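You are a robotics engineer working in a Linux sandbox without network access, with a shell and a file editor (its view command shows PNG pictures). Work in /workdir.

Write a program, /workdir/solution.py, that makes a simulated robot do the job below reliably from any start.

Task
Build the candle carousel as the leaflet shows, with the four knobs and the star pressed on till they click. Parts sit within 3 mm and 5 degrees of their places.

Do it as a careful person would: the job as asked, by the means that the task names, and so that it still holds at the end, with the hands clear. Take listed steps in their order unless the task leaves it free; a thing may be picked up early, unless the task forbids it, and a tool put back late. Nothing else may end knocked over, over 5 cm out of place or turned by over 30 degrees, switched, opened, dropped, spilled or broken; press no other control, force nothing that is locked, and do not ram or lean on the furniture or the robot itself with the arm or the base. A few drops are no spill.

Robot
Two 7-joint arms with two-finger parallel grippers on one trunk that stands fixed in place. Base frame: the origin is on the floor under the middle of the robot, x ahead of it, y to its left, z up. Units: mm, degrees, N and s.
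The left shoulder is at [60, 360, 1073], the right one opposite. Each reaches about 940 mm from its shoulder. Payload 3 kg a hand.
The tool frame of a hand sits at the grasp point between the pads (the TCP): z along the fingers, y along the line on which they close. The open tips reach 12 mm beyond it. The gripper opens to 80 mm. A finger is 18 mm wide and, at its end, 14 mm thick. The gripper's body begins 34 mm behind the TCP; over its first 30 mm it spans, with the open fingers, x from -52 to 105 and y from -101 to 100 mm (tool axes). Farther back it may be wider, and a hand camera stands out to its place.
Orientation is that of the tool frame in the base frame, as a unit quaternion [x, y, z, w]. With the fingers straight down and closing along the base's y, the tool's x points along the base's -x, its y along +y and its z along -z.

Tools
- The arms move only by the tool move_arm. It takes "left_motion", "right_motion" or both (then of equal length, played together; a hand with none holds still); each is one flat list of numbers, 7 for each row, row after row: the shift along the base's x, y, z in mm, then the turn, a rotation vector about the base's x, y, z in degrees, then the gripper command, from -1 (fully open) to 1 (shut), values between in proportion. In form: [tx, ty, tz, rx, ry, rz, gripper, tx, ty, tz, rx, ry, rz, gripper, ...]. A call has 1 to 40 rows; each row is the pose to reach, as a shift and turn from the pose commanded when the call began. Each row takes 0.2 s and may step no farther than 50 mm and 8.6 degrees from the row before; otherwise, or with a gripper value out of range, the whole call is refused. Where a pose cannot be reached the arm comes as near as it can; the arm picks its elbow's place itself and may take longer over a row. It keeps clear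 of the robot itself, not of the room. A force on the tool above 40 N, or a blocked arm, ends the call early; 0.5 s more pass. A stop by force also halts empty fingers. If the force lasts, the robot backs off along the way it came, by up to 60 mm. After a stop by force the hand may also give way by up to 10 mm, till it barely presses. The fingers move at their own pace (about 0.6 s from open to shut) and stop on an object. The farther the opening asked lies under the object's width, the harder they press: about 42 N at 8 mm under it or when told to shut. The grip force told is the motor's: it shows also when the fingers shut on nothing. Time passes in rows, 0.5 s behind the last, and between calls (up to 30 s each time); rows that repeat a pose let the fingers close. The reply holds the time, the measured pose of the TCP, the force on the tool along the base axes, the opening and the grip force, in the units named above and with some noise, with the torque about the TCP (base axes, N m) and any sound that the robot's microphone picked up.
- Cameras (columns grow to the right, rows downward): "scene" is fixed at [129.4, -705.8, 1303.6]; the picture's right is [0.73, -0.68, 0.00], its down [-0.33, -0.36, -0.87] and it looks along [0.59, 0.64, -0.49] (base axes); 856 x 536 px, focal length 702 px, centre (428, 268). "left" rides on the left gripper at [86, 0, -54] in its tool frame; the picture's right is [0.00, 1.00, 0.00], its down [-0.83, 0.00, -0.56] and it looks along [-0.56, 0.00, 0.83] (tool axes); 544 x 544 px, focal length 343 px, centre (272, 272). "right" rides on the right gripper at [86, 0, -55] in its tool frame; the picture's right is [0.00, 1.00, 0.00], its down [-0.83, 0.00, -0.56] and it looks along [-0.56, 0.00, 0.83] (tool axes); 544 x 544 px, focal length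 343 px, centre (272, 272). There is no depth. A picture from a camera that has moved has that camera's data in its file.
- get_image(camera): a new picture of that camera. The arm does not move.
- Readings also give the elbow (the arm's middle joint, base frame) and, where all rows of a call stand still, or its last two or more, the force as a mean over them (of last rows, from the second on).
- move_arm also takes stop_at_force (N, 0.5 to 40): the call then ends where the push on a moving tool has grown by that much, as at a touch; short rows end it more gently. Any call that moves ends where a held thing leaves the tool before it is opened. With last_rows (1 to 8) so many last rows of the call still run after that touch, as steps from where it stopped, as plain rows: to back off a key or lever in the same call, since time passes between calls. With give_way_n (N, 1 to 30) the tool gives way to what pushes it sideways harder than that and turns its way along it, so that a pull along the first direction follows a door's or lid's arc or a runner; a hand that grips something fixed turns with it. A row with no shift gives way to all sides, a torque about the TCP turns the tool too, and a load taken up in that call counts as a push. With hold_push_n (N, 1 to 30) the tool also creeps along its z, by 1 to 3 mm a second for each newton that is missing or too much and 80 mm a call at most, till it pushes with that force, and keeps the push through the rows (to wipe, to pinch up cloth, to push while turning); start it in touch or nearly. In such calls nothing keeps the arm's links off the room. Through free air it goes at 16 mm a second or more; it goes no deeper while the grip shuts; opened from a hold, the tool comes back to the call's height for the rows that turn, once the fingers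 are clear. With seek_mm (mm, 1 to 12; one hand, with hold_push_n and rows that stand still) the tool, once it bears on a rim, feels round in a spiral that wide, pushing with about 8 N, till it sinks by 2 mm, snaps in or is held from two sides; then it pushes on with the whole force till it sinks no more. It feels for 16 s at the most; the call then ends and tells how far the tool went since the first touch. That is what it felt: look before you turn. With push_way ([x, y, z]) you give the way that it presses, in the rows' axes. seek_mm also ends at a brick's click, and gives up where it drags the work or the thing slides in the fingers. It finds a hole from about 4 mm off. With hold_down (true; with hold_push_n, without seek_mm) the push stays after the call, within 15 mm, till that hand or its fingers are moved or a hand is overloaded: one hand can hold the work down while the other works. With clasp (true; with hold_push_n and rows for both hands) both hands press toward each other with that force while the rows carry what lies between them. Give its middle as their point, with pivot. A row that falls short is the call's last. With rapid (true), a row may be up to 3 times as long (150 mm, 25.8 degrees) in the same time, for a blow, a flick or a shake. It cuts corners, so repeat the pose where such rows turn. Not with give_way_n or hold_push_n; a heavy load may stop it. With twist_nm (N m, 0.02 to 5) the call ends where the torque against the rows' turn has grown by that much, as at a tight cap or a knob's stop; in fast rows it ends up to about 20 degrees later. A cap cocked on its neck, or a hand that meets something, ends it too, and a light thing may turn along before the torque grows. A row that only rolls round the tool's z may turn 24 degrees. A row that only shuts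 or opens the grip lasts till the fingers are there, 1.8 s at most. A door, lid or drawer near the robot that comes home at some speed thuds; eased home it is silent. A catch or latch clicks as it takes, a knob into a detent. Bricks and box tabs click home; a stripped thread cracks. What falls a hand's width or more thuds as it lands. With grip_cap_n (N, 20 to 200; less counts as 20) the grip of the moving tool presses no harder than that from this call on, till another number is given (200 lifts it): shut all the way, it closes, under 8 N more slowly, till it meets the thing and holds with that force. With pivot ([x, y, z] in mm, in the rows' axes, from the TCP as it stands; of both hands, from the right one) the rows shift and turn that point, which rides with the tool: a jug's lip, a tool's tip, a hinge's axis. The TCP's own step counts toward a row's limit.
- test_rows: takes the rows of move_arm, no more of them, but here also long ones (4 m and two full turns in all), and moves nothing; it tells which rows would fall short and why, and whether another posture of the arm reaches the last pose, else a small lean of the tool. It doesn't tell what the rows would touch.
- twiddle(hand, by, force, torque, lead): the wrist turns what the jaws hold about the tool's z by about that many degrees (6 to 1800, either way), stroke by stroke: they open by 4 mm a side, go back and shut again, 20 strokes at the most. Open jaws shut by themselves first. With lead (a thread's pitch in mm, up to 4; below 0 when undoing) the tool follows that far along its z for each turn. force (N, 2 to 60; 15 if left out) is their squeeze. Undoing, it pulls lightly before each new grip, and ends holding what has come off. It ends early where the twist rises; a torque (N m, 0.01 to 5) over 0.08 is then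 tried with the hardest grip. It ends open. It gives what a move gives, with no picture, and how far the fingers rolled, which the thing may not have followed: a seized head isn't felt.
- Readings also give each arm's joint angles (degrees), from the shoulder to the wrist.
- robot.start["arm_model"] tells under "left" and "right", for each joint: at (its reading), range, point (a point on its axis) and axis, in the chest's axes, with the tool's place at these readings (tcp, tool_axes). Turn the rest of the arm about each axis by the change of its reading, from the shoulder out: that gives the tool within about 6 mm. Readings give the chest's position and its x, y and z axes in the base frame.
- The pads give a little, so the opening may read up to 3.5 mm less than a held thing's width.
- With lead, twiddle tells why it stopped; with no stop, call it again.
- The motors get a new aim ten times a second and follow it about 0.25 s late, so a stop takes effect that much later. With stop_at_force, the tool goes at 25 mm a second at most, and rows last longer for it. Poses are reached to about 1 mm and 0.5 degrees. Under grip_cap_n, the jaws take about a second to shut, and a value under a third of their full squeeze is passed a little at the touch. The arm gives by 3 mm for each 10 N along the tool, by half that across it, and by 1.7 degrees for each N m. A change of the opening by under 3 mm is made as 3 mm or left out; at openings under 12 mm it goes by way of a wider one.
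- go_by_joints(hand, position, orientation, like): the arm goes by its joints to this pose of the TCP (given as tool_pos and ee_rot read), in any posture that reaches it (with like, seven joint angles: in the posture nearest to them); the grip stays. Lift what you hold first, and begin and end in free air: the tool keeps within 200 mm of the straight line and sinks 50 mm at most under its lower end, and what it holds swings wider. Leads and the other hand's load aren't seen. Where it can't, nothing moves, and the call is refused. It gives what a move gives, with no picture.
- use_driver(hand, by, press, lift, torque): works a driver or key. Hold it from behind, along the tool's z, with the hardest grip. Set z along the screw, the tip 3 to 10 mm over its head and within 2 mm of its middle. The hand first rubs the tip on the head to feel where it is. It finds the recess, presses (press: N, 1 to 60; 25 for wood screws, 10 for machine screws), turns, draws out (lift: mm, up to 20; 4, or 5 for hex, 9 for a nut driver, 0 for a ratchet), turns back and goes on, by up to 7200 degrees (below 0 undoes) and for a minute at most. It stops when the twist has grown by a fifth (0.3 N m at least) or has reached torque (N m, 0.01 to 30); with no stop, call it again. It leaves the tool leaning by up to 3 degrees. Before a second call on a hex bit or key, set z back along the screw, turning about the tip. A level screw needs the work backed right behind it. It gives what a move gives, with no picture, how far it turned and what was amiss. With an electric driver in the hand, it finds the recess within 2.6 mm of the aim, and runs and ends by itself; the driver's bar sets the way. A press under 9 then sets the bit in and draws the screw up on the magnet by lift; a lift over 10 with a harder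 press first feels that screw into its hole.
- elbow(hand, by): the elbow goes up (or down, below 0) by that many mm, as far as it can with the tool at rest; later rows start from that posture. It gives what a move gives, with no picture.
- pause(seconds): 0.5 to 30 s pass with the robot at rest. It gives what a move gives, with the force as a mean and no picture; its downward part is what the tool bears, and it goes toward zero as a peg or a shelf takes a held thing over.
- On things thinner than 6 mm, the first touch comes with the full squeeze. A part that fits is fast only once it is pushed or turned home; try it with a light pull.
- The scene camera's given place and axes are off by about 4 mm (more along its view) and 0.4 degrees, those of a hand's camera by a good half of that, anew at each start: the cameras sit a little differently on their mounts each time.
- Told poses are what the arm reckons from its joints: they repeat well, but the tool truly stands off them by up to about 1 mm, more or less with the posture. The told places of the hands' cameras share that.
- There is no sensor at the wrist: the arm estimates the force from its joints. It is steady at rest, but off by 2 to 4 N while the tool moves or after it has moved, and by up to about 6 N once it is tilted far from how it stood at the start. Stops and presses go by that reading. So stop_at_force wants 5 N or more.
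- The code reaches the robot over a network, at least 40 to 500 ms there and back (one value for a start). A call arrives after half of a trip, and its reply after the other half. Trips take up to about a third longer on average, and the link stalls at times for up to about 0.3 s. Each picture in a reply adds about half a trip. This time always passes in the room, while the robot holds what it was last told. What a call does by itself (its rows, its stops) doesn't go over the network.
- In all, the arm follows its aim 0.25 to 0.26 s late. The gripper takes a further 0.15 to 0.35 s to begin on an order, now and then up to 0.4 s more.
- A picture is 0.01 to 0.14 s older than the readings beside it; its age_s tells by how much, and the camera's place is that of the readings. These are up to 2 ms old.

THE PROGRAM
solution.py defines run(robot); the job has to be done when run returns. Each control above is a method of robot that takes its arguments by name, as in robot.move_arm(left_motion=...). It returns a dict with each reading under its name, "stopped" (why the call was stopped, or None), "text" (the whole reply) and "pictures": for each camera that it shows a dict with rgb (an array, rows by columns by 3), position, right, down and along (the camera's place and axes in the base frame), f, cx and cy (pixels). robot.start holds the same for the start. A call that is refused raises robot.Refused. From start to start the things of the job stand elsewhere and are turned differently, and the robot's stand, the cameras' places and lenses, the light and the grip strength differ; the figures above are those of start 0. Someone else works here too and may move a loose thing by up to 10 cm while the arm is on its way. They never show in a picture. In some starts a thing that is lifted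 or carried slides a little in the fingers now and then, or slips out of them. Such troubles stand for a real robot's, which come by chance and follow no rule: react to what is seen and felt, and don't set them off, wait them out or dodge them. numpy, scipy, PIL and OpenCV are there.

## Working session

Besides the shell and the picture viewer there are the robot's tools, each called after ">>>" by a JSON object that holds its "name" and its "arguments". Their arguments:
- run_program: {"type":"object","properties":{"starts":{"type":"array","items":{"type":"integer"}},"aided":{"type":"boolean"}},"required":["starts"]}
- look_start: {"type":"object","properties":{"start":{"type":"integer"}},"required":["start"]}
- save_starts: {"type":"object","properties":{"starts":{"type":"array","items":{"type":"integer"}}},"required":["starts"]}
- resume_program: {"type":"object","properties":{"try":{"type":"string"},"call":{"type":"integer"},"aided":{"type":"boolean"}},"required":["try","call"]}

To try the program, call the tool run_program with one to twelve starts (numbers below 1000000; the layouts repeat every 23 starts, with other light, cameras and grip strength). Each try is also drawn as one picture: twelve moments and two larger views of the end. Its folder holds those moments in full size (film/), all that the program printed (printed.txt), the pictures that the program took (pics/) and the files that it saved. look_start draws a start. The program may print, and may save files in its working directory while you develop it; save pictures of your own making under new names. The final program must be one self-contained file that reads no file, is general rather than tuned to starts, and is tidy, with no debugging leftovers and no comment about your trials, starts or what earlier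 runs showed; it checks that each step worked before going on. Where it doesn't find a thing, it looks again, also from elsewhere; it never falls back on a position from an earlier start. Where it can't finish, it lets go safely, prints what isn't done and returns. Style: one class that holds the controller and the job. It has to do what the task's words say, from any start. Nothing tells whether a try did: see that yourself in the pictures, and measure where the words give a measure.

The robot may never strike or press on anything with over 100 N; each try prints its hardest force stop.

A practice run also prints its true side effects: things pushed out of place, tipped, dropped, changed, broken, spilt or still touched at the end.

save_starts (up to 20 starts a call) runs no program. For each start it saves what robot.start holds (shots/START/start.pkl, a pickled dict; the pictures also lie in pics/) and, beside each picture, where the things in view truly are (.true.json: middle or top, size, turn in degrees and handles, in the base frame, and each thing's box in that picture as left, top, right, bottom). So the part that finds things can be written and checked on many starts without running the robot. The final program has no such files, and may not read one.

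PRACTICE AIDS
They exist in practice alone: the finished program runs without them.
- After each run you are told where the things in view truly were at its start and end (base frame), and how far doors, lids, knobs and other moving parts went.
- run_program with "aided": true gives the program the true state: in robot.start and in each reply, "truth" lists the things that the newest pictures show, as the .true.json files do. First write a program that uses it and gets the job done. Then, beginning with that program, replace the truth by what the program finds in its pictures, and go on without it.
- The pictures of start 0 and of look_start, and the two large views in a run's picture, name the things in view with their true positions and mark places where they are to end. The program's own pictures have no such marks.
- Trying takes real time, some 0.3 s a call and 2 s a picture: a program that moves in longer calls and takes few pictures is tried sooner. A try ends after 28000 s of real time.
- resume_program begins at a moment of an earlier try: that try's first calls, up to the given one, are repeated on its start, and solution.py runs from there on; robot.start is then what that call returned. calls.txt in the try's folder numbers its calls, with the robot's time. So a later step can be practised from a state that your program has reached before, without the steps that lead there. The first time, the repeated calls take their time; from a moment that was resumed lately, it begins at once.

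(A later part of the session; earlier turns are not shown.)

```bash
cd /workdir; ls; wc -l src/*.py; cat build.py; cat harness.py; cat solution.py
```

```text
__pycache__
ana.py
build.py
cam.py
dev.py
ds.py
dv.py
ed.py
exp_star.py
harness.py
lg.sh
lib.py
maxh.txt
mont.py
pics
pk.py
prm.py
rect.py
resume.json
runs
shots
solution.py
src
src_ctx2
src_ctx3
src_ctx4
start0
sv.py
t1.py
t10.py
t11.py
t12.py
t13.py
t14.py
t2.py
t20.py
t21.py
t22.py
t23.py
t24.py
t25.py
t26.py
t27.py
t28.py
t29.py
t3.py
t30.py
t31.py
t32.py
t33.py
t34.py
t35.py
t36.py
t37.py
t38.py
t4.py
t5.py
t6.py
t7.py
t8.py
t9.py
tab.py
v
   78 src/a_head.py
  145 src/b_shapes.py
  170 src/c_parts.py
  172 src/d_vision.py
  194 src/e_search.py
  284 src/f_room.py
  562 src/g_job.py
 1605 total
import glob
def text(skip=()): return ''.join(open(f).read() for f in sorted(glob.glob('/workdir/src/*.py')) if not any(k in f for k in skip))
if __name__=='__main__':
    t=text(); open('/workdir/lib.py','w').write(t)
"""dev wrapper: logs calls, fits and views of lib.Carousel"""
import os
os.environ['OMP_NUM_THREADS']='1'; os.environ['OPENBLAS_NUM_THREADS']='1'
import sys, gzip, json, pickle, time, traceback, shutil, importlib.util
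import numpy as np, cv2
cv2.setNumThreads(1)
MAXH=int(open('/workdir/maxh.txt').read())
def load():
    shutil.copy('/workdir/lib.py','lib_used.py')
    sp=importlib.util.spec_from_file_location('lib','lib_used.py'); m=importlib.util.module_from_spec(sp); sys.modules['lib']=m; sp.loader.exec_module(m); return m
def ps(L,p): return '(%.1f %.1f %.1f | t%.1f az%.0f yaw%.1f)'%(*p[:3,3],L.angle(p[:3,2],L.UP),L.heading(p[:3,2]),L.heading(p[:3,0]))
class Spy:
    def __init__(s,robot,log,L): s.r=robot; s.start=robot.start; s.Refused=robot.Refused; s.log=log; s.n=0; s.truth=None; s.L=L
    def __getattr__(s,name):
        f=getattr(s.r,name)
        def call(**kw):
            s.n+=1
            try: r=f(**kw)
            except s.r.Refused as e: s.log('  #%d REFUSED %s %s'%(s.n,name,e)); raise
            if name=='get_image': s.truth=r.get('truth'); return r
            pass
            h='left' if 'left_motion' in kw or kw.get('hand')=='left' else 'right'
            if h+'_tool_pos' not in r: s.log('  #%d %s %s'%(s.n,name,r['text'])); return r
            std=('tool_pos','ee_rot','_force','torque','width','angles','elbow',"z of",'position','axes','mean force')
            ex={k:v for k,v in r.items() if not k.endswith(std) and not k.startswith('stop') and k not in('text','time_s','truth','pictures')}
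            m=kw.get(h+'_motion',[0]*7); o={k:v for k,v in kw.items() if not k.endswith('_motion')}
            s.log('  #%d %.0fs %s n%d d(%.1f %.1f %.1f)%s -> %s F%s w%.1f j%s %s %s'%(s.n,r['time_s'],h[0],len(m)//7,*m[-7:-4],o or '',r[h+'_tool_pos'],r[h+'_force'],r[h+'_grip_width'],[round(a) for a in r[h+'_joint angles']],r['stopped'] or '',ex or ''))
            return r
        return call
def make(robot):
    L=load(); out=open('log.txt','w'); t0=time.time(); stack=[]
    def log(t): out.write(t+'\n'); out.flush()
    spy=Spy(robot,log,L); C=L.Carousel; dump=open('views.pkl','wb'); count=[0]; hitches=[0]; fits=[]
    def short(a):
        if isinstance(a,np.ndarray): return ps(L,a) if a.shape==(4,4) else str(np.round(a,1))
        if hasattr(a,'name'): return a.name
        if hasattr(a,'kind'): return a.kind+ps(L,a.pose)
        if hasattr(a,'style'): return 'move[%.1f arm%d seat%s open%d pick%s put%s]'%(a.cost,a.arm,a.seat,a.style.opening,ps(L,a.start@a.style.grasp),ps(L,a.goal@a.style.grasp))
        if hasattr(a,'cost'): return 'nomove'
        if isinstance(a,(str,int,float,bool,np.bool_)) or a is None: return str(a)
        return '.'
    def wrap(name):
        f=getattr(C,name)
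        def g(self,*a,**k):
            if name=='advance':
                os.makedirs('states',exist_ok=True); log('STATE call %d'%spy.n)
                with gzip.open('states/%d.pkl'%spy.n,'wb',1) as f_: pickle.dump(dict({k:v for k,v in vars(self).items() if k not in('robot','log','reading','holders','take_stock')},holders=[([k for k in L.PARTS if L.PARTS[k].holder is s][0],p) for s,p in self.holders],reading={k:v for k,v in self.reading.items() if k not in('pictures','truth')}),f_)
            log('%s> %s %s  [%.0f]'%(' '*len(stack),name,' '.join(map(short,a)),time.time()-t0)); stack.append(name)
            if name=='free_hands':
                hitches[0]+=1
                if hitches[0]>MAXH+1: raise KeyError('too many hitches')
            n0=len(fits)
            try: r=f(self,*a,**k)
            except Exception as e:
                log('!! %s: %r'%(name,e))
                if not isinstance(e,RuntimeError): log(traceback.format_exc())
                raise
            finally:
                stack.pop()
                if name in('measure_held','stands_at','follow_base','measure_seat') and fits: log(max(fits)[1])
                elif name in('pick',) and fits:
                    log(fits[0][1])
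                    if fits[1:]: log(max(fits[1:])[1])
                del fits[:]
            if name=='take_stock':
                for t in self.things: log('   stock %s seat %s'%(short(t),t.seat))
                pickle.dump(('stock',[(t.kind,t.pose,t.seat) for t in self.things],self.ground),dump)
            elif name=='inspect': log('   = '+short(a[0]))
            elif r is not None and not hasattr(r,'name') and short(r)!='.': log('%s< %s %s'%(' '*len(stack),name,short(r)))
            return r
        setattr(C,name,g)
    for n in ('take_stock','inspect','measure_held','follow_base','measure_seat','stands_at','check_seat','press_on_top','seat_part','push','free_hands','clear_lane','working_place','pick','set_down','insert','press','plan_for','advance','draw_base_near','recover','let_go','look_at','clear_way','tap_home'):
        if hasattr(C,n): wrap(n)
    fit=L.fit
    def fit2(shape,start,views,*a,**k):
        r=fit(shape,start,views,*a,**k)
        if sys._getframe(1).f_code.co_name in('measure_held','measure_seat','stands_at','pick','<genexpr>') and stack and stack[-1] in('measure_held','measure_seat','stands_at','pick','follow_base'):
            fits.append((r.score,'     fit %s %.2f/%.0f %s d%s'%(stack[-1],r.share,r.seen,ps(L,r.pose),np.round(r.pose[:3,3]-start[:3,3],1))))
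        return r
    L.fit=fit2
    vo=C.view_of; seen=set()
    def view_of(self,hand,pic):
        v=vo(self,hand,pic)
        if hand.balance:
            pickle.dump(('view',dict(i=count[0],call=spy.n,hand=hand.name,png=cv2.imencode('.png',v.rgb)[1],pic={k:x for k,x in pic.items() if k!='rgb'},pose=v.pose,tool=v.tool,w=self.width(hand),balance=hand.balance,stack=list(stack),truth=spy.truth,
                things=[(t.kind,t.pose,t.seat) for t in self.things],held=hand.held and (hand.held.kind,hand.held.pose))),dump); dump.flush()
            if 'take_stock' not in stack:
                log('    view %d %s'%(count[0],ps(L,v.tool)))
            count[0]+=1
        return v
    C.view_of=view_of
    if robot.start.get('time_s',0)>1:
        run_,call=json.load(open('/workdir/resume.json')); c=C.__new__(C); vars(c).update(pickle.load(gzip.open('/workdir/runs/%s/states/%d.pkl'%(run_,call)))); c.robot=spy; spy.n=call
        c.holders=[(L.PARTS[k].holder,p) for k,p in c.holders]; ts=c.take_stock; first=[1]
        c.take_stock=lambda: first.pop() if first else ts(); c.unchecked=c.unchecked or []; c.resumed=True
    else: c=C(spy)
    c.log=log
    return L,c
def run(robot):
    L,c=make(robot)
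    try:
        if getattr(c,'resumed',0) and os.path.exists('/workdir/exp.py'):
            g={}; exec(open('/workdir/exp.py').read(),dict(vars(L),ps=lambda p:ps(L,p)),g); g['experiment'](c)
        else: c.build()
    except Exception: c.log(traceback.format_exc()); print(traceback.format_exc()[-600:])
def scout(robot):
    """survey, then close looks at the small parts"""
    L,c=make(robot); c.take_stock()
    for t in c.all_of('knob')+c.all_of('star')+[t for t in c.all_of('tree') if t.pose[2,2]<0.7]:
        try: c.inspect(t)
        except RuntimeError as e: pass
full=run
def run(robot):
    s=int(os.getcwd().split('start')[-1].split('/')[0]) if 'start' in os.getcwd() else 0
    try: (scout if 2300<=s<2323 else full)(robot)
    except Exception: print(traceback.format_exc()[-600:])
import sys; sys.path.insert(0,'/workdir')
from harness import run
```

```bash
cd /workdir; sed -n 1,420p src/g_job.py
```

```text
# ---------------------------------------------------------------- the controller and the job

SEARCH_ORDER = ("turntable", "fan", "brace", "spindle", "pillar", "candle", "tree", "star", "knob")
SURVEYS = ([(570, 460, 0), (720, 460, -15), (720, 260, 0), (570, 260, 0), (570, 60, 10), (720, 60, 0)],
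           [(540, 520, -35), (660, 560, -60), (700, 340, -50), (560, 180, 40), (690, 150, 50), (600, -20, 30)])
SEEN = 0.28


class Carousel:
    """Finds the parts and puts them together with both arms."""

    def __init__(self, robot):
        self.robot, self.reading = robot, robot.start
        self.hands = [self.make_hand("left", 1), self.make_hand("right", -1)]
        self.shoulders = [hand.shoulder for hand in self.hands]
        self.things, self.holders, self.doubted = [], [], []
        self.ground = Record(floor=np.full(MAP_SIZE[::-1], TABLE, np.float32), leaflet=None)
        self.base_in_reach, self.unchecked = False, []

    def make_hand(self, name, side):
        start = self.robot.start
        hand = Record(name=name, side=side, opening=80.0, held=None, mount=None, balance=None,
                      rest=pose((450, 450 * side, 1050)) @ DOWN,
                      shoulder=np.add(start["chest position"], start["arm_model"][name]["point"][0]))
        hand.camera_offset = start["pictures"][name]["position"] - (self.tool(hand) @ CAMERA)[:3, 3]
        return hand

    # ------------------------------------------------------------ what stands where

    def all_of(self, kind):
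        return [thing for thing in self.things if thing.kind == kind]

    def base(self):
        if not self.all_of("base"):
            raise RuntimeError("the base cannot be found")
        return self.all_of("base")[0]

    def seated(self, kind):
        return [thing for thing in self.all_of(kind) if thing.seat is not None]

    def placed(self, *without):
        return [(PARTS[thing.kind].shape, thing.pose) for thing in self.things
                if not any(thing is other for other in without)]

    def heights(self, *without):
        return height_map(self.ground.floor, self.placed(*without) + self.holders)

    def seat_pose(self, kind, seat):
        return (self.seated("turntable")[0] if kind == "tree" else self.base()).pose @ PARTS[kind].seats[seat]

    def free_seats(self, kind):
        taken = [thing.seat for thing in self.seated(kind)]
        return [seat for seat in range(len(PARTS[kind].seats)) if seat not in taken]

    def carry_along(self, things, change):
        for thing in things:
            thing.pose = change @ thing.pose

    def assembly(self):
        return [thing for thing in self.things if thing.seat is not None]

    def forget(self, thing):
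        self.things = [other for other in self.things if other is not thing]

    def doubt(self, thing, why):
        """Gives up a step because of a part, which then has to be found anew."""
        self.doubted.append(thing.pose[:3, 3])
        if thing.seat is None:
            self.forget(thing)
        raise RuntimeError(f"the {thing.kind} {why}")

    # ------------------------------------------------------------ moving

    def tool(self, hand):
        return pose(self.reading[hand.name + "_tool_pos"], Rotation.from_quat(self.reading[hand.name + "_ee_rot"]).as_matrix())

    def width(self, hand):
        return self.reading[hand.name + "_grip_width"]

    def off(self, hand, goal):
        return length(self.tool(hand)[:3, 3] - goal[:3, 3])

    def follow(self, hand, tools, **guard):
        """Plays tool poses as rows. Tells whether it got through them without being stopped."""
        while tools:
            start, rows = self.tool(hand), []
            tools = between(start, tools[0], 45, 7.5) + tools[1:]
            for tool in tools[:40]:
                turn = turn_of(tool[:3, :3] @ start[:3, :3].T)
                if length(turn) > 100:
                    break
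                rows += [*(tool[:3, 3] - start[:3, 3]), *turn, 1 - hand.opening / 40]
            self.reading = self.robot.move_arm(**{hand.name + "_motion": [float(value) for value in rows]}, **guard)
            if hand.held and self.width(hand) < 0.8:
                kind, hand.held = hand.held.kind, None
                raise RuntimeError(f"the {kind} slipped out of the hand")
            if self.reading["stopped"]:
                return False
            tools = tools[len(rows) // 7:]
        return True

    def slide(self, hand, goal, step=20.0, **guard):
        return self.follow(hand, between(self.tool(hand), goal, step, step / 3) + [goal], **guard)

    def feel_to(self, hand, goal, slow_from=12.0, force=7.0):
        """Goes to a pose, slowly at the end, and stops at a touch. Tells whether it touched nothing."""
        way = between(self.tool(hand), goal, 1.25, 1.0)
        quick = max(len(way) - int(slow_from / 1.25), 0)
        return self.follow(hand, way[3:quick:4] + way[quick:] + [goal], stop_at_force=force)

    def rise(self, hand, height, step=12.0):
        self.slide(hand, shifted(self.tool(hand), height * UP), step)

    def lift_elbows(self):
        """Over many moves the elbows wander to where the joints run out."""
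        for hand in self.hands:
            if abs(self.reading[hand.name + "_joint angles"][2]) > 30:
                self.reading = self.robot.elbow(hand=hand.name, by=300)

    def set_opening(self, hand, opening):
        hand.opening = opening
        self.follow(hand, [self.tool(hand)] * 3)

    def bulk(self, hand):
        """Points on the hand and on what it holds, in the tool frame, with room for that to slide down."""
        points = hand_points(int(max(hand.opening, self.width(hand))))
        if not hand.held:
            return points
        skin = apply(hand.held.pose, PARTS[hand.held.kind].shape.skin)
        return np.vstack([points, skin, skin + (0, 0, 16)])

    def travel(self, hand, goal):
        """Goes over everything to where the way down to a pose begins. The other hand first makes room."""
        for other in self.hands:
            if other is not hand and self.off(other, other.rest) > 20:
                self.transit(other, other.rest)
        self.transit(hand, goal)

    def transit(self, hand, goal):
        way = route(hand.shoulder, self.heights(), self.tool(hand), goal, self.bulk(hand))
        if not self.follow(hand, way + way[-1:]):
            raise RuntimeError(f"the {hand.name} arm was stopped on its way")
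        if self.off(hand, way[-1]) > 4 or length(turn_of(inverse(way[-1]) @ self.tool(hand))) > 3:
            raise RuntimeError(f"the {hand.name} arm did not reach its pose")

    # ------------------------------------------------------------ looking

    def picture(self, hand):
        return self.robot.get_image(camera=hand.name)["pictures"][hand.name]

    def view_of(self, hand, picture):
        tool = shifted(told_pose(picture), -hand.camera_offset) @ inverse(CAMERA)
        view = make_view(picture, tool @ hand.mount, tool, self.width(hand))
        if hand.balance:
            add_colours(view, hand.balance)
        return view

    def look(self, hand):
        return self.view_of(hand, self.picture(hand))

    def survey(self, stations):
        """Views of the whole table. The first ones also give each camera's mount and colour cast."""
        views = []
        self.lift_elbows()
        for hand in self.hands:
            hand.opening, pictures = 80.0, []
            for x, y, azimuth in stations:
                self.travel(hand, pose((x, hand.side * y + 30, 990)) @ hand_turn(hand.side * azimuth, 0))
                pictures.append(self.picture(hand))
            if hand.mount is None:
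                hand.mount = camera_mount(pictures)
                hand.balance = colour_balance([self.view_of(hand, picture) for picture in pictures])
            views += [self.view_of(hand, picture) for picture in pictures]
        return views

    def take_stock(self):
        """Checks the parts that are known and finds the others, with a second round of views if some are missing."""
        views, known = [], [thing for thing in self.things if thing.seat is None]
        for stations in SURVEYS:
            views += self.survey(stations)
            self.ground, self.things = read_table(views, self.ground), self.assembly()
            self.find_base(views)
            self.things += known
            self.things = [thing for thing in self.things if thing.seat is not None or self.still_there(thing, views)]
            for thing in self.unchecked:
                if thing.seat in self.free_seats(thing.kind):
                    thing.pose = self.seat_pose(thing.kind, thing.seat)
                    self.check_seat(thing)
            for kind in SEARCH_ORDER:
                self.add_found(kind, views)
            if all(len(self.all_of(kind)) >= len(PARTS[kind].seats) for kind in PARTS):
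                break
        if not self.holders:
            self.holders = [(PARTS[thing.kind].holder, pose(thing.pose[:3, 3])) for thing in self.things
                            if PARTS[thing.kind].holder and thing.seat is None and thing.pose[2, 2] > 0.9]

    def still_there(self, thing, views):
        """Whether the views show a loose part where it was, or hide that place."""
        middle = apply(thing.pose, PARTS[thing.kind].shape.middle)
        result = measure(thing.kind, thing.pose, best_views(views, middle, 4), beside(self.placed(thing), middle))
        return result.share > 0.22 or result.seen < 60

    def find_base(self, views):
        """Finds the base, and with it whatever has been put on it."""
        starts = [where for _, where in search("base", (0,), views, (), *SEARCH_BOX, 2)]
        last, load, results = self.base().pose if self.things else np.eye(4), self.placed()[1:], []
        for start in starts + [last] * bool(self.things):
            start = max(start @ turns_about(4), key=lambda turned: turned[:3, 0] @ last[:3, 0])
            others = [(shape, start @ inverse(last) @ where) for shape, where in load]
            results.append(measure("base", start, best_views(views, start[:3, 3], 4), others))
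        best = max(results, key=lambda result: result.score, default=None)
        if best and best.share > 0.22:
            self.things = self.things or [Record(kind="base", pose=last, seat=0)]
            self.carry_along(self.things, best.pose @ inverse(last))

    def add_found(self, kind, views):
        """Parts that come in holders are looked for upright first."""
        this = PARTS[kind]
        for tilts in dict.fromkeys([(0,) if this.holder else this.tilts, this.tilts]):
            lacking = len(this.seats) - len(self.all_of(kind))
            if lacking > 0:
                found = find(kind, tilts, views, self.placed(), self.ground, lacking)
                found.sort(key=lambda result: sum(length(result.pose[:3, 3] - place) < 20 for place in self.doubted)
                           - result.trust)
                self.things += [Record(kind=kind, pose=result.pose, seat=None) for result in found[:lacking]]

    def look_at(self, point):
        """Two close views of a point, by the hand that gets them best."""
        arm, tools = outlooks(self.shoulders, self.heights(), point)
        hand, views = self.hands[arm], []
        hand.opening = 80.0
        for tool in sorted(tools, key=lambda tool: self.off(hand, tool)):
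            self.travel(hand, tool)
            views.append(self.look(hand))
        return views

    def inspect(self, thing):
        """Measures a loose part from close by."""
        this = PARTS[thing.kind]
        middle = apply(thing.pose, this.shape.middle)
        views, others = self.look_at(middle), beside(self.placed(thing), middle)
        if this.topples:
            result = settle(thing.kind, this.tilts, thing.pose, views, others, self.ground.floor)
        else:
            result = measure(thing.kind, thing.pose, views, others, reaches=(8, 5, 3, 1.8, 1.0))
        if result.share < SEEN:
            self.doubt(thing, "is not where it was")
        where = rested(this.shape, result.pose, self.ground.floor) if this.lying and not this.holder else result.pose
        self.carry_along(self.assembly() if thing.kind == "base" else [thing], where @ inverse(thing.pose))

    def measure_held(self, hand, view):
        """Corrects where the held part sits between the pads, where it may have slid or swung.
        Tells whether it was seen there."""
        held, this = hand.held, PARTS[hand.held.kind]
        across, results = view.tool[:3, 1], []
        for slid, swung in product((0, 5, 10, 15, 21), (0, -12, 12)):
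            start = shifted(view.tool @ pose(turn=(0, swung, 0)) @ held.pose, -slid * UP)
            axes = np.column_stack([unit(np.cross(across, start[:3, 2])), across, start[:3, 2]])
            result = fit(this.shape, start, [view], (1.5, 0.3, 2.5, 0.5, 4, 3 if this.period else 0.01), (),
                         (7, 4, 2, 1.0), apply(inverse(start), view.tool[:3, 3]), axes)
            results.append((result.score - (0.03 * result.seen if slid or swung else 0), result))
        result = max(results, key=lambda pair: pair[0])[1]
        if result.share > SEEN:
            held.pose = inverse(view.tool) @ result.pose
            view.blockers.append((this.shape, result.pose))
        return result.share > SEEN

    def follow_base(self, view):
        """Follows the base, and all that is on it, if a view shows it shifted a little."""
        base = self.base()
        result = max((fit(PARTS["base"].shape, standing((*base.pose[:2, 3], TABLE), heading(base.pose[:3, 0]) + yaw), [view],
                          (5, 5, 0.02, 0.01, 0.01, 5), self.placed(base), (reach, 5, 2.5, 1.0))
                      for yaw, reach in ((0, 5), (0, 16), (-5, 12), (5, 12))), key=lambda option: option.score)
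        if result.share > SEEN:
            self.carry_along(self.assembly(), result.pose @ inverse(base.pose))
        return result.share > SEEN or result.seen < 300

    def measure_seat(self, kind, seat, view):
        """The seat's pose as its host shows it."""
        if not self.follow_base(view):
            raise RuntimeError("the base is not where it was")
        base, hosts = self.base(), self.seated(PARTS[kind].host)
        change, frame = np.eye(4), hosts[0].pose if len(hosts) == 1 else base.pose
        if hosts[0] is not base:
            spins = hosts[0].kind in ("turntable", "fan")
            group = hosts + (self.seated("tree") if kind == "tree" else [])
            shape = make_shape(*[moved(piece, inverse(frame) @ thing.pose) for thing in group for piece in PARTS[thing.kind].shape.pieces])
            result = max((fit(shape, frame @ standing((0, 0, 0), yaw), [view], (0.8, 0.8, 0.5, 0.5, 0.5, 6 if spins else 0.7),
                              self.placed(*group), pivot=(0, 0, 0)) for yaw in ((0, -9, 9, -18, 18) if spins else (0,))),
                         key=lambda option: option.score)
            if result.share > SEEN:
                change = result.pose @ inverse(frame)
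            if kind == "tree":
                self.carry_along(group, change)
                change = np.eye(4)
        return change @ self.seat_pose(kind, seat)

    def stands_at(self, thing, views):
        """How far above its seat the views show a part, or None if it is not there. Its turn is taken from them."""
        this, others = PARTS[thing.kind], self.placed(thing)
        starts = [(height, 0) for height in np.arange(0, min(this.entry, 21), 4)]
        starts += [(0, yaw) for yaw in range(12, this.period if this.yaws > 4 else 0, 12)]
        results = []
        for height, yaw in starts:
            result = fit(this.shape, thing.pose @ standing(height * UP, yaw), views,
                         (2, 2, 2, 1.5, 1.5, 8 if this.period else 0.01), others, (7, 4, 2, 1.0))
            results.append((result.score - (0.03 * result.seen if height else 0), result))
        result = max(results, key=lambda pair: pair[0])[1]
        error = inverse(thing.pose) @ result.pose
        if result.share < SEEN or length(error[:2, 3]) > 6 or angle(error[:3, 2], UP) > 7:
            return None
        thing.pose = thing.pose @ standing((0, 0, 0), heading(error[:3, 0]))
        return error[2, 3]

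    # ------------------------------------------------------------ taking and placing

    def pick(self, thing, move):
        """Takes a part, after a last look from right above it. For a lying part the fingers feel for the floor."""
        hand, shape = self.hands[move.arm], PARTS[thing.kind].shape
        hand.opening, grasp = move.style.opening, move.start @ move.style.grasp
        self.travel(hand, shifted(grasp, 20 * UP))
        centre = apply(inverse(thing.pose), grasp[:3, 3])
        result = fit(shape, thing.pose, [self.look(hand)], (1, 1, 0.1, 0.3, 0.3, 0.3), self.placed(thing), pivot=centre)
        shift = apply(result.pose, centre) - grasp[:3, 3]
        if result.seen > 80 and (result.share < SEEN * 0.7 or length(shift) > 6):
            self.doubt(thing, "has been moved")
        if result.share > SEEN:
            grasp = shifted(grasp, grasp[:3, 1] * (shift @ grasp[:3, 1]))
        self.feel_to(hand, shifted(grasp, -4 * move.style.lying * UP), force=6)
        if self.short_of(hand, grasp) > 3:
            raise RuntimeError(f"the fingers met something on their way to the {thing.kind}")
        self.set_opening(hand, 0.0)
        if not -2.6 < self.width(hand) - move.style.width < 2.5:
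            raise RuntimeError(f"the fingers missed the {thing.kind}")
        self.forget(thing)
        where = inverse(shifted(grasp, self.short_of(hand, grasp) * UP)) @ grasp @ inverse(move.style.grasp)
        hand.held = Record(kind=thing.kind, pose=where, move=move)
        return hand

    def let_go(self, hand):
        """Opens the fingers and tells where that leaves the part."""
        held, hand.held = hand.held, None
        where = self.tool(hand) @ held.pose
        self.set_opening(hand, held.move.style.opening)
        return where

    def set_down(self, hand, goal):
        kind = hand.held.kind
        self.travel(hand, shifted(goal @ inverse(hand.held.pose), 10 * UP))
        self.measure_held(hand, self.look(hand))
        self.feel_to(hand, shifted(goal @ inverse(hand.held.pose), -1.0 * UP), force=6.0)
        where = self.let_go(hand)
        if angle(where[:3, 2], UP) < 25:
            where = pose(where[:3, 3], swing(where[:3, 2], UP)) @ pose(turn=where[:3, :3])
        self.things.append(Record(kind=kind, pose=where, seat=None))
        self.rise(hand, 40)

    def tool_for(self, hand, seat_pose, like):
        """The tool pose that puts the held part on a seat, turned about as in the pose like."""
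        yaws = PARTS[hand.held.kind].yaws
        yaw = heading((inverse(seat_pose) @ like @ hand.held.pose)[:3, 0])
        return seat_pose @ standing((0, 0, 0), yaw if yaws > 4 else round(yaw / 90) * 90) @ inverse(hand.held.pose)

    def short_of(self, hand, tool):
        return self.tool(hand)[2, 3] - tool[2, 3]

    def snapped(self):
        return any(sound in self.reading.get("heard", "") for sound in ("snap", "click"))

    def push(self, hand, *forces):
        """Pushes straight down with each force in turn until something snaps in. Tells whether it did."""
        for force in forces:
            bearing = max(self.reading[hand.name + "_force"][2], 0)
            self.feel_to(hand, shifted(self.tool(hand), -(force + 10) * UP), slow_from=50, force=max(force - bearing, 5))
            if self.snapped():
                return True
        return False

    def insert(self, hand, move):
        """Puts the held part on its seat, with a new look at both before each try. Tells whether it clicked."""
        kind, this = hand.held.kind, PARTS[hand.held.kind]
        tool, caught = move.goal @ inverse(hand.held.pose), 16 if kind == "brace" else this.entry - 4.5
        self.travel(hand, shifted(tool, (this.entry + 28) * UP))
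        for attempt in range(4):
            self.feel_to(hand, shifted(tool, (this.entry + (16 if attempt else 28)) * UP), slow_from=0)
            view = self.look(hand)
            if not self.measure_held(hand, view):
                raise RuntimeError(f"the {kind} has turned in the hand")
            tool = self.tool_for(hand, self.measure_seat(kind, move.seat, view), tool)
            if side_room(room_over(self.heights()), [tool], hand_points(move.style.opening))[0] < 0:
                raise RuntimeError(f"the {kind} has slid too far in the hand")
            self.feel_to(hand, shifted(tool, (this.entry + 7) * UP), slow_from=0)
            self.feel_to(hand, shifted(tool, -4 * UP), slow_from=min(this.entry + 12, 45))
            if self.short_of(hand, tool) > min(caught, 9.5):
                self.follow(hand, [self.tool(hand)] * 2, hold_push_n=12, push_way=[0, 0, -1], seek_mm=4)
            if self.short_of(hand, tool) < caught:
                return self.snapped() or not (this.clicks and move.style.lying) and self.push(hand, *this.pushes)
            self.rise(hand, 18)
        raise RuntimeError(f"the {kind} does not go on")

    def seat_part(self, hand, move):
        """Brings the held part home and makes sure that it is."""
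        thing = Record(kind=hand.held.kind, pose=move.goal, seat=move.seat, clicked=False)
        self.unchecked.append(thing)
        thing.clicked = self.insert(hand, move)
        seat = self.seat_pose(thing.kind, thing.seat)
        thing.pose = seat @ standing((0, 0, 0), heading((inverse(seat) @ self.let_go(hand))[:3, 0]))
        self.rise(hand, 45)
        view, expected = self.look(hand), self.base().pose
        self.follow_base(view)
        self.carry_along([thing], self.base().pose @ inverse(expected))
        if not self.check_seat(thing, [view]):
            raise RuntimeError(f"the {thing.kind} is not in its seat")

    def check_seat(self, thing, views=()):
        """Whether a part is in the seat that it was brought to. It gets a push where it is not quite home."""
        this = PARTS[thing.kind]
        height = self.stands_at(thing, views) if views else None
```

```bash
cd /workdir; sed -n 420,570p src/g_job.py; cat src/a_head.py src/c_parts.py
```

```text
        height = self.stands_at(thing, views) if views else None
        self.things.append(thing)
        if height is None or height > 2.5:
            height = self.stands_at(thing, self.look_at(apply(thing.pose, this.shape.middle)))
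        if height is None:
            self.forget(thing)
            return False
        self.unchecked = [other for other in self.unchecked if (other.kind, other.seat) != (thing.kind, thing.seat)]
        if this.lying and (height > 2.5 or this.clicks and not thing.clicked):
            self.press_on_top(thing, height)
        return True

    def press_on_top(self, thing, height):
        """Presses a part into its seat with the tips of the shut fingers."""
        this = PARTS[thing.kind]
        top = apply(thing.pose, (this.shape.skin[:, 2].max() + max(height, 0)) * UP)
        tools = np.array([pose(top) @ hand_turn(azimuth, tilt) @ pose((0, 0, -12))
                          for azimuth, tilt in product(range(0, 360, 15), (0, 10, 20))])
        cost = effort(self.shoulders, room_over(self.heights(thing)), tools, 0)
        arm, best = np.unravel_index(cost.argmin(), cost.shape)
        if cost.min() < np.inf:
            hand = self.hands[arm]
            hand.opening = 0.0
            self.travel(hand, shifted(tools[best], 15 * UP))
            self.feel_to(hand, shifted(tools[best], -6 * UP), slow_from=20)
            thing.clicked = self.push(hand, 20, 30)
            self.rise(hand, 25)

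    # ------------------------------------------------------------ the job

    def spots_for(self, thing, top):
        """Free places to set a part down, outside the lane of the base."""
        base, bare = self.base().pose[:3, 3], self.ground.bare & (top == self.ground.floor)
        bare[cells(base - (0, 125, 0))[0]:cells(base + (0, 125, 0))[0]] = False
        return free_spots(bare, top, PARTS[thing.kind].shape.radius * 0.6, (620, base[1]), 20)

    def plan_for(self, thing):
        top = self.heights(thing)
        return plan(thing.kind, thing.pose, self.seat_goals(thing.kind), self.spots_for(thing, top), self.shoulders,
                    room_over(top))

    def seat_goals(self, kind):
        """Goals in the free seats. Those behind the others, as seen from the arm, are cheaper."""
        shoulder = self.shoulders[0 if kind == "tree" else 1]
        away = {seat: length(self.seat_pose(kind, seat)[:2, 3] - shoulder[:2]) for seat in self.free_seats(kind)}
        return [(self.seat_pose(kind, seat) @ turn, (max(away.values()) - away[seat]) / 20, seat)
                for seat in away for turn in turns_about(PARTS[kind].yaws)]

    def carry_out(self, thing, move):
        if move.cost == np.inf:
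            raise RuntimeError(f"there is no way to take the {thing.kind}")
        hand = self.pick(thing, move)
        self.rise(hand, 22, 5.0)
        if move.seat is None:
            self.set_down(hand, move.goal)
        else:
            self.seat_part(hand, move)

    def advance(self, kind):
        """Brings one part of a kind into its seat, or a step nearer to it."""
        loose = [thing for thing in self.all_of(kind) if thing.seat is None]
        if not loose:
            raise RuntimeError(f"a {kind} cannot be found")
        if len(loose) > 1:
            loose.sort(key=lambda thing: self.plan_for(thing).cost)
        self.lift_elbows()
        self.inspect(loose[0])
        self.carry_out(loose[0], self.plan_for(loose[0]))

    def working_place(self):
        """A place for the base near the table's front edge and clear of the mats."""
        place = self.base().pose[:3, 3]
        rows, columns = np.nonzero(depth_in(self.ground.table & (self.ground.floor == TABLE)) > 107)
        options = np.vstack([place_of(rows, columns), place[:2]])
        cost = abs(options[:, 0] - 640) + abs(options[:, 1] - place[1]) * 2
        return np.r_[options[cost.argmin()], place[2]]

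    def clear_lane(self, goal):
        """Sets aside the parts that lie on the base or in its way."""
        lane = np.linspace(self.base().pose[:2, 3], goal[:2], 12)
        for thing in [thing for thing in self.things if PARTS[thing.kind].topples]:
            points = apply(thing.pose, PARTS[thing.kind].shape.skin)
            if np.linalg.norm(points[:, None, :2] - lane, axis=2).min() < 107:
                self.inspect(thing)
                top = self.heights(thing)
                goals = parking(thing.kind, self.spots_for(thing, top))
                self.carry_out(thing, best_moves(thing.kind, [thing.pose], goals, self.shoulders, room_over(top))[0])

    def draw_base_near(self):
        """Slides the base toward the table's front edge, so that both arms reach all round it."""
        base, goal = self.base(), self.working_place()
        self.clear_lane(goal)
        if length(goal - base.pose[:3, 3]) > 15:
            self.inspect(base)
            goals = [(pose(goal, base.pose[:3, :3]) @ turn, 0, 0) for turn in turns_about(4)]
            move = best_moves("base", [base.pose], goals, self.shoulders, room_over(self.heights(base)))[0]
            if move.cost < np.inf:
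                hand = self.pick(base, move)
                self.rise(hand, 1.5)
                self.feel_to(hand, shifted(self.tool(hand), (goal - base.pose[:3, 3]) * (1, 1, 0)), force=12)
                self.feel_to(hand, shifted(self.tool(hand), -2 * UP))
                where = self.let_go(hand)
                base.pose = standing((*where[:2, 3], TABLE), heading(where[:3, 0]))
                self.things.insert(0, base)
                self.rise(hand, 30)
        self.inspect(base)
        self.base_in_reach = True

    def free_hands(self):
        """Puts back what a hand still holds, and opens fingers that are shut."""
        for hand in self.hands:
            if hand.held:
                self.set_down(hand, hand.held.move.start)
            elif hand.opening == 0:
                self.set_opening(hand, min(self.width(hand) + 12, 80))
                self.rise(hand, 30)

    def unfinished(self):
        return [kind for kind in PARTS if self.free_seats(kind)]

    def build(self):
        """Works through the leaflet. After a hitch it takes stock again; it gives up where many tries bring nothing."""
        tries, in_doubt = np.zeros(1 + sum(len(this.seats) for this in PARTS.values()), int), True
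        while self.unfinished() and tries[len(self.assembly())] < 10:
            tries[len(self.assembly())] += 1
            try:
                if in_doubt:
                    self.free_hands()
                    self.take_stock()
                    in_doubt = False
                if not self.base_in_reach:
                    self.draw_base_near()
                self.advance(self.unfinished()[0])
            except (RuntimeError, ValueError, self.robot.Refused) as hitch:
                print("Hitch:", hitch)
                in_doubt = True
        for hand in self.hands:
            self.transit(hand, hand.rest)
        print("Not done: " + ", ".join(self.unfinished()) if self.unfinished() else "The carousel is built.")


def run(robot):
    Carousel(robot).build()
"""Builds the candle carousel in the order of its leaflet.

Parts are found by colour in the hand cameras' pictures and measured by fitting their outlines.
Grasps and ways are chosen for clearance against a model of everything on the table.
Lengths are in mm, angles in degrees, and a pose is a 4 x 4 matrix.
"""
from functools import lru_cache
from itertools import product
from types import SimpleNamespace as Record

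import cv2
import numpy as np
from scipy import ndimage
from scipy.spatial.transform import Rotation

UP = np.array([0.0, 0.0, 1.0])


# ---------------------------------------------------------------- poses

def pose(place=(0, 0, 0), turn=(0, 0, 0)):
    """A pose from a place and a rotation vector (or rotation matrix)."""
    out = np.eye(4)
    out[:3, 3] = place
    out[:3, :3] = turn if np.ndim(turn) == 2 else cv2.Rodrigues(np.radians(np.array(turn, float)))[0]
    return out


def inverse(a):
    return np.linalg.inv(a)


def apply(a, points):
    return np.asarray(points, float) @ a[:3, :3].T + a[:3, 3]


def shifted(a, by):
    return pose(a[:3, 3] + by, a[:3, :3])


def turn_of(matrix):
    return Rotation.from_matrix(matrix[:3, :3]).as_rotvec(degrees=True)


def unit(v):
    return v / np.maximum(np.linalg.norm(v, axis=-1, keepdims=True), 1e-9)


def length(v):
    return float(np.linalg.norm(v))


def angle(a, b):
    return float(np.degrees(np.arccos(np.clip(unit(a) @ unit(b), -1, 1))))


def heading(v):
    return float(np.degrees(np.arctan2(v[1], v[0])))


def toward(azimuth):
    return np.array([np.cos(np.radians(azimuth)), np.sin(np.radians(azimuth)), 0.0])


def wrap(degrees):
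    return (degrees + 180) % 360 - 180


def swing(a, b):
    """The shortest rotation (as a vector) that takes direction a to b."""
    axis = np.cross(a, b)
    return unit(axis if length(axis) > 1e-6 else np.cross(a, [0.6, 0.8, 0.0])) * angle(a, b)


def standing(place, yaw=0.0):
    return pose(place, (0, 0, yaw))




# ---------------------------------------------------------------- the parts and the hand

TABLE, MAT = 740.0, 8.0

# Middle and half width of each colour in saturation, hue and brightness.
TONES = {
    "any": ((0, 0, 0), (99, 99, 99)),
    "red": ((1.00, -0.80, 4.0), (0.60, 0.52, 9.0)),
    "green": ((-0.03, 0.72, 4.0), (0.32, 0.45, 9.0)),
    "white": ((0.06, 0.06, 5.3), (0.22, 0.16, 0.7)),
    "steel": ((0.10, 0.06, 4.5), (0.32, 0.20, 9.0)),
    "dark": ((0.07, 0.05, 3.5), (0.40, 0.30, 1.1)),
    "wood": ((0.56, 0.21, 4.5), (0.15, 0.14, 9.0)),
    "brass": ((1.55, 0.73, 4.5), (0.88, 0.45, 9.0)),
    "brown": ((0.55, -0.05, 4.0), (0.28, 0.15, 9.0)),
    "blue": ((-0.34, 0.08, 4.0), (0.20, 0.18, 9.0)),
    "table": ((0.76, 0.25, 4.5), (0.20, 0.15, 9.0)),
}
COLOURS = list(TONES)

PILLAR_RING, CANDLE_RING, PEG_RING = 70.7, 82.0, 33.0


def base_shape():
    disc = lathe([(0, 0), (101, 0), (101, 16), (99, 18), (0, 18)], "brown")
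    bush = [(0, 18), (11.75, 18), (11.75, 36), (4.8, 36), (3.3, 34.5), (3.3, 19), (0, 19)]
    socket = [(0, 18), (12, 18), (12, 33.5), (5.8, 33.5), (4.3, 32), (4.3, 18.5), (0, 18.5)]
    cup = [(0, 18), (16, 18), (16, 20), (10.3, 20), (10.3, 34.5), (8.3, 34.5), (7.3, 33.5), (7.3, 20), (0, 20)]
    return make_shape(disc, lathe(bush, "brass"),
                      *[lathe(socket, "red", PILLAR_RING * toward(45 + 90 * k)) for k in range(4)],
                      *[lathe(cup, "brass", CANDLE_RING * toward(90 * k)) for k in range(4)])


def spindle_shape():
    shaft = [(0, 0), (2, 0), (3, 1), (3, 16), (4, 16), (4, 131), (2.7, 132), (2.7, 164.5), (1.5, 166), (0, 166)]
    return make_shape(tube(0, 11, 16, 22, "brass"), lathe(shaft, "steel"))


def turntable_shape():
    peg = [(0, 6), (3, 6), (3, 16), (2, 17), (0, 17)]
    return make_shape(lathe([(4.5, 1.5), (6, 0), (48, 0), (48, 6), (4.5, 6)], "white"), tube(4.5, 10, 6, 26, "wood"),
                      *[lathe(peg, "wood", PEG_RING * toward(120 * k)) for k in range(3)])


def tree_shape():
    trunk = [(0, 11), (3.4, 11), (3.4, 1.2), (4.6, 0), (8.8, 0), (8.8, 13), (0, 13)]
    crown = [(0, 13), (12.5, 13), (12.5, 23), (7, 25.5), (10, 25.5), (10, 33), (3.75, 37), (7.4, 37), (0.4, 54), (0, 54)]
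    return make_shape(lathe(crown, "green"), lathe(trunk, "brown"))


def candle_shape():
    return make_shape(lathe([(0, 0), (6, 0), (7, 1), (7, 53.5), (3, 60), (0, 60)], "red"))


def pillar_shape():
    return make_shape(lathe([(0, 0), (3, 0), (4, 1), (4, 14), (9, 14), (9, 24), (6, 27.25), (8.5, 31), (6, 34.5),
                             (9, 50), (8.25, 66), (6, 82), (8.5, 86), (6, 90), (9, 93), (9, 109), (4, 109), (4, 127),
                             (3, 128), (0, 128)], "wood"))


def brace_shape():
    arm = [(10, -7.5), (64, -7.5), (64, 7.5), (10, 7.5)]
    return make_shape(tube(4.8, 14, 0, 16, "red"),
                      *[tube(4.4, 11.5, 0, 8, "red", PILLAR_RING * toward(90 * k)) for k in range(4)],
                      *[plate(arm, 0, 8, "red", standing((0, 0, 0), 90 * k)) for k in range(4)])


def knob_shape():
    dome = [(9.6 * np.cos(a), 10.3 + 10.6 * np.sin(a)) for a in np.radians(np.arange(0, 90, 15))]
    return make_shape(lathe([(0, 9), (4.3, 9), (4.3, 1.2), (5.4, 0), (9.6, 0), *dome, (0, 20.9)], "wood"))


def fan_shape():
    blade = [(10, -3), (79.7, -16.2), (82.5, -13.5), (82.5, 13.5), (79.7, 16.2), (10, 3)]
    return make_shape(tube(2.8, 11.5, 0, 22, "wood"),
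                      *[plate(blade, -1, 1, "wood", standing((0, 0, 12.2), 36 * k) @ pose(turn=(20, 0, 0)))
                        for k in range(10)])


def star_shape():
    """Its middle is that of the plate, about which it looks nearly the same in five turns."""
    points = [(6.6 if k % 2 else 15.7) * toward(90 + 36 * k)[:2] for k in range(10)]
    shape = make_shape(lathe([(0, 9), (2.9, 9), (2.9, 1.2), (4.1, 0), (7.3, 0), (7.8, 0.5), (7.8, 13), (0, 18)], "brass"),
                       plate(points, -1.6, 1.6, "brass", pose((0, 0, 24), (90, 0, 0))))
    shape.middle, shape.radius = 24 * UP, 26.0
    return shape


def grip(at, width, dip, turns=24, azimuths=(0,)):
    """A way to hold a part: the point between the pads, the width there, how far below it the fingers reach,
    in how many like places round the part it is found, and the ways in which the fingers may point there."""
    return Record(at=np.array(at, float), width=width, dips=np.atleast_1d(dip), turns=turns, azimuths=azimuths)


def lying_grip(height, width, dip, turns=24):
    return grip((0, 0, height), width, dip, turns, (90, 270))


def part(shape, host, seats, entry, upright, lying=None, tilts=(0,), period=0, lean=2.0, topples=None, holder=None,
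         yaws=24, clicks=False):
    """A kind of part.

    host: the kind that it goes on. seats: its places on the base (for trees, on the turntable).
    entry: how far it goes down from where it meets the host. upright, lying: its grips. tilts: how it may rest.
    period: the turn after which it looks the same (0 if round). lean: how far it may lean when upright.
    topples: the lean up to which it rights itself (None if it cannot stand). holder: the cup that it comes in.
    yaws: in how many turns it may sit in its seat."""
    return Record(shape=shape, host=host, seats=seats, entry=entry, upright=upright, lying=lying, tilts=tilts,
                  period=period, lean=lean, topples=topples, holder=holder, yaws=yaws, clicks=clicks,
                  pushes=(20, 30) if clicks else (13,))


def ring_of(count, radius, height, first=0.0):
    return [pose(radius * toward(first + 360 * k / count) + height * UP) for k in range(count)]


def holder_shape(radius, height, bore):
    return make_shape(tube(bore, radius, -2, height - 2, "table"))


PARTS = {
    "base": part(base_shape(), None, [np.eye(4)], 0, grip((0, 0, 29), 23.5, 8, 4, (0, 22, 45, 67)), period=90, lean=0.02),
    "spindle": part(spindle_shape(), "base", ring_of(1, 0, 20), 16, grip((0, 0, 145), 5.4, 10), lying_grip(115, 8, 3),
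                    (0, 93), holder=holder_shape(10, 16, 3.5)),
    "turntable": part(turntable_shape(), "spindle", ring_of(1, 0, 42), 144,
                      grip((PEG_RING, 0, 12), 6, 4.5, 3, (150, 165, 180, 195, 210)), period=120, lean=8, topples=0),
    "tree": part(tree_shape(), "turntable", ring_of(3, PEG_RING, 6), 11, grip((0, 0, 18), 25, 4),
                 lying_grip(20, 25, (10, 7)), (0, 92), topples=8),
    "candle": part(candle_shape(), "base", ring_of(4, CANDLE_RING, 21), 14, grip((0, 0, 44), 14, 9),
                   lying_grip(42, 14, 5.5), (0, 90), topples=0, holder=holder_shape(14, 14, 7.5)),
    "pillar": part(pillar_shape(), "base", ring_of(4, PILLAR_RING, 20, 45), 14, grip((0, 0, 101), 18, 8),
                   lying_grip(101, 18, 7), (0, 90), holder=holder_shape(11, 16, 4.5)),
    "brace": part(brace_shape(), "pillar", [standing((0, 0, 129), 45)], 60, grip((42, 0, 4), 15, (6, 2.5), 4, (0, 180)),
                  period=90, lean=6, topples=0, yaws=4),
    "knob": part(knob_shape(), "brace", ring_of(4, PILLAR_RING, 137, 45), 11, grip((0, 0, 6), 19, 4.3),
                 lying_grip(11, 19, 8.7), (0, 28, 90, 152, 180), topples=16, clicks=True),
    "fan": part(fan_shape(), "spindle", ring_of(1, 0, 154), 33, grip((0, 0, 19), 23, 2.5, 10, (0, 18)),
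                period=36, lean=6, topples=0),
    "star": part(star_shape(), "fan", ring_of(1, 0, 176.5), 11, grip((0, 0, 26), 3.5, 7, 2),
                 lying_grip(29.5, 29.5, 2.5, 1), (0, 101), period=180, topples=9, clicks=True),
}

DOWN = pose(turn=(0, 180, 0))
CAMERA = pose((85.7, 0, -54), (0, -34.24, 0)) @ pose(turn=(0, 0, 90))


def pad_edges(opening):
    """The straight edges of both finger pads that the hand's camera sees, in the tool frame."""
    rows = []
    for side in (1, -1):
        for a, b, out in (((8.7, 9, 10.0), (8.7, 3, 10.0), UP), ((10.16, 9.3, -5), (10.16, 9.3, 7), (0, side, 0)),
                          ((6, 7.98, -6.46), (-7, 7.98, -6.46), (0, side, 0)),
                          ((-8.7, 9.5, -5.33), (-8.7, 3, -5.33), (-1, 0, 0))):
            a, b = (np.add(end, (0, opening / 2, 0)) * (1, side, 1) for end in (a, b))
            eye, out = unit(CAMERA[:3, 3] - a), 0.1 * np.array(out)
            rows.append(edge_rows(along(a, b, 0.7), unit(b - a), out + eye, out - eye, 0.7))
    rows = np.vstack(rows)
    return Record(pieces=(), point=rows[:, :3], tangent=rows[:, 3:6], side_a=rows[:, 6:9], side_b=rows[:, 9:12],
                  span=rows[:, 12], colour=np.full(len(rows), COLOURS.index("dark")), sharp=np.ones(len(rows), bool))


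@lru_cache(None)
def fingers(opening):
    """Both fingers in the tool frame."""
    pad, shank = [(0, -7), (15, -7), (14, 12), (0, 12)], [(7, -7), (17, -40), (29, -40), (15, -7)]
    frame = pose(turn=[[0, 0, 1], [1, 0, 0], [0, 1, 0]])
    return make_shape(*[plate(np.add(outline, (opening / 2, 0))[::side] * (side, 1), -10.5, 10.5, "any", frame)
                        for side in (1, -1) for outline in (pad, shank)])
```

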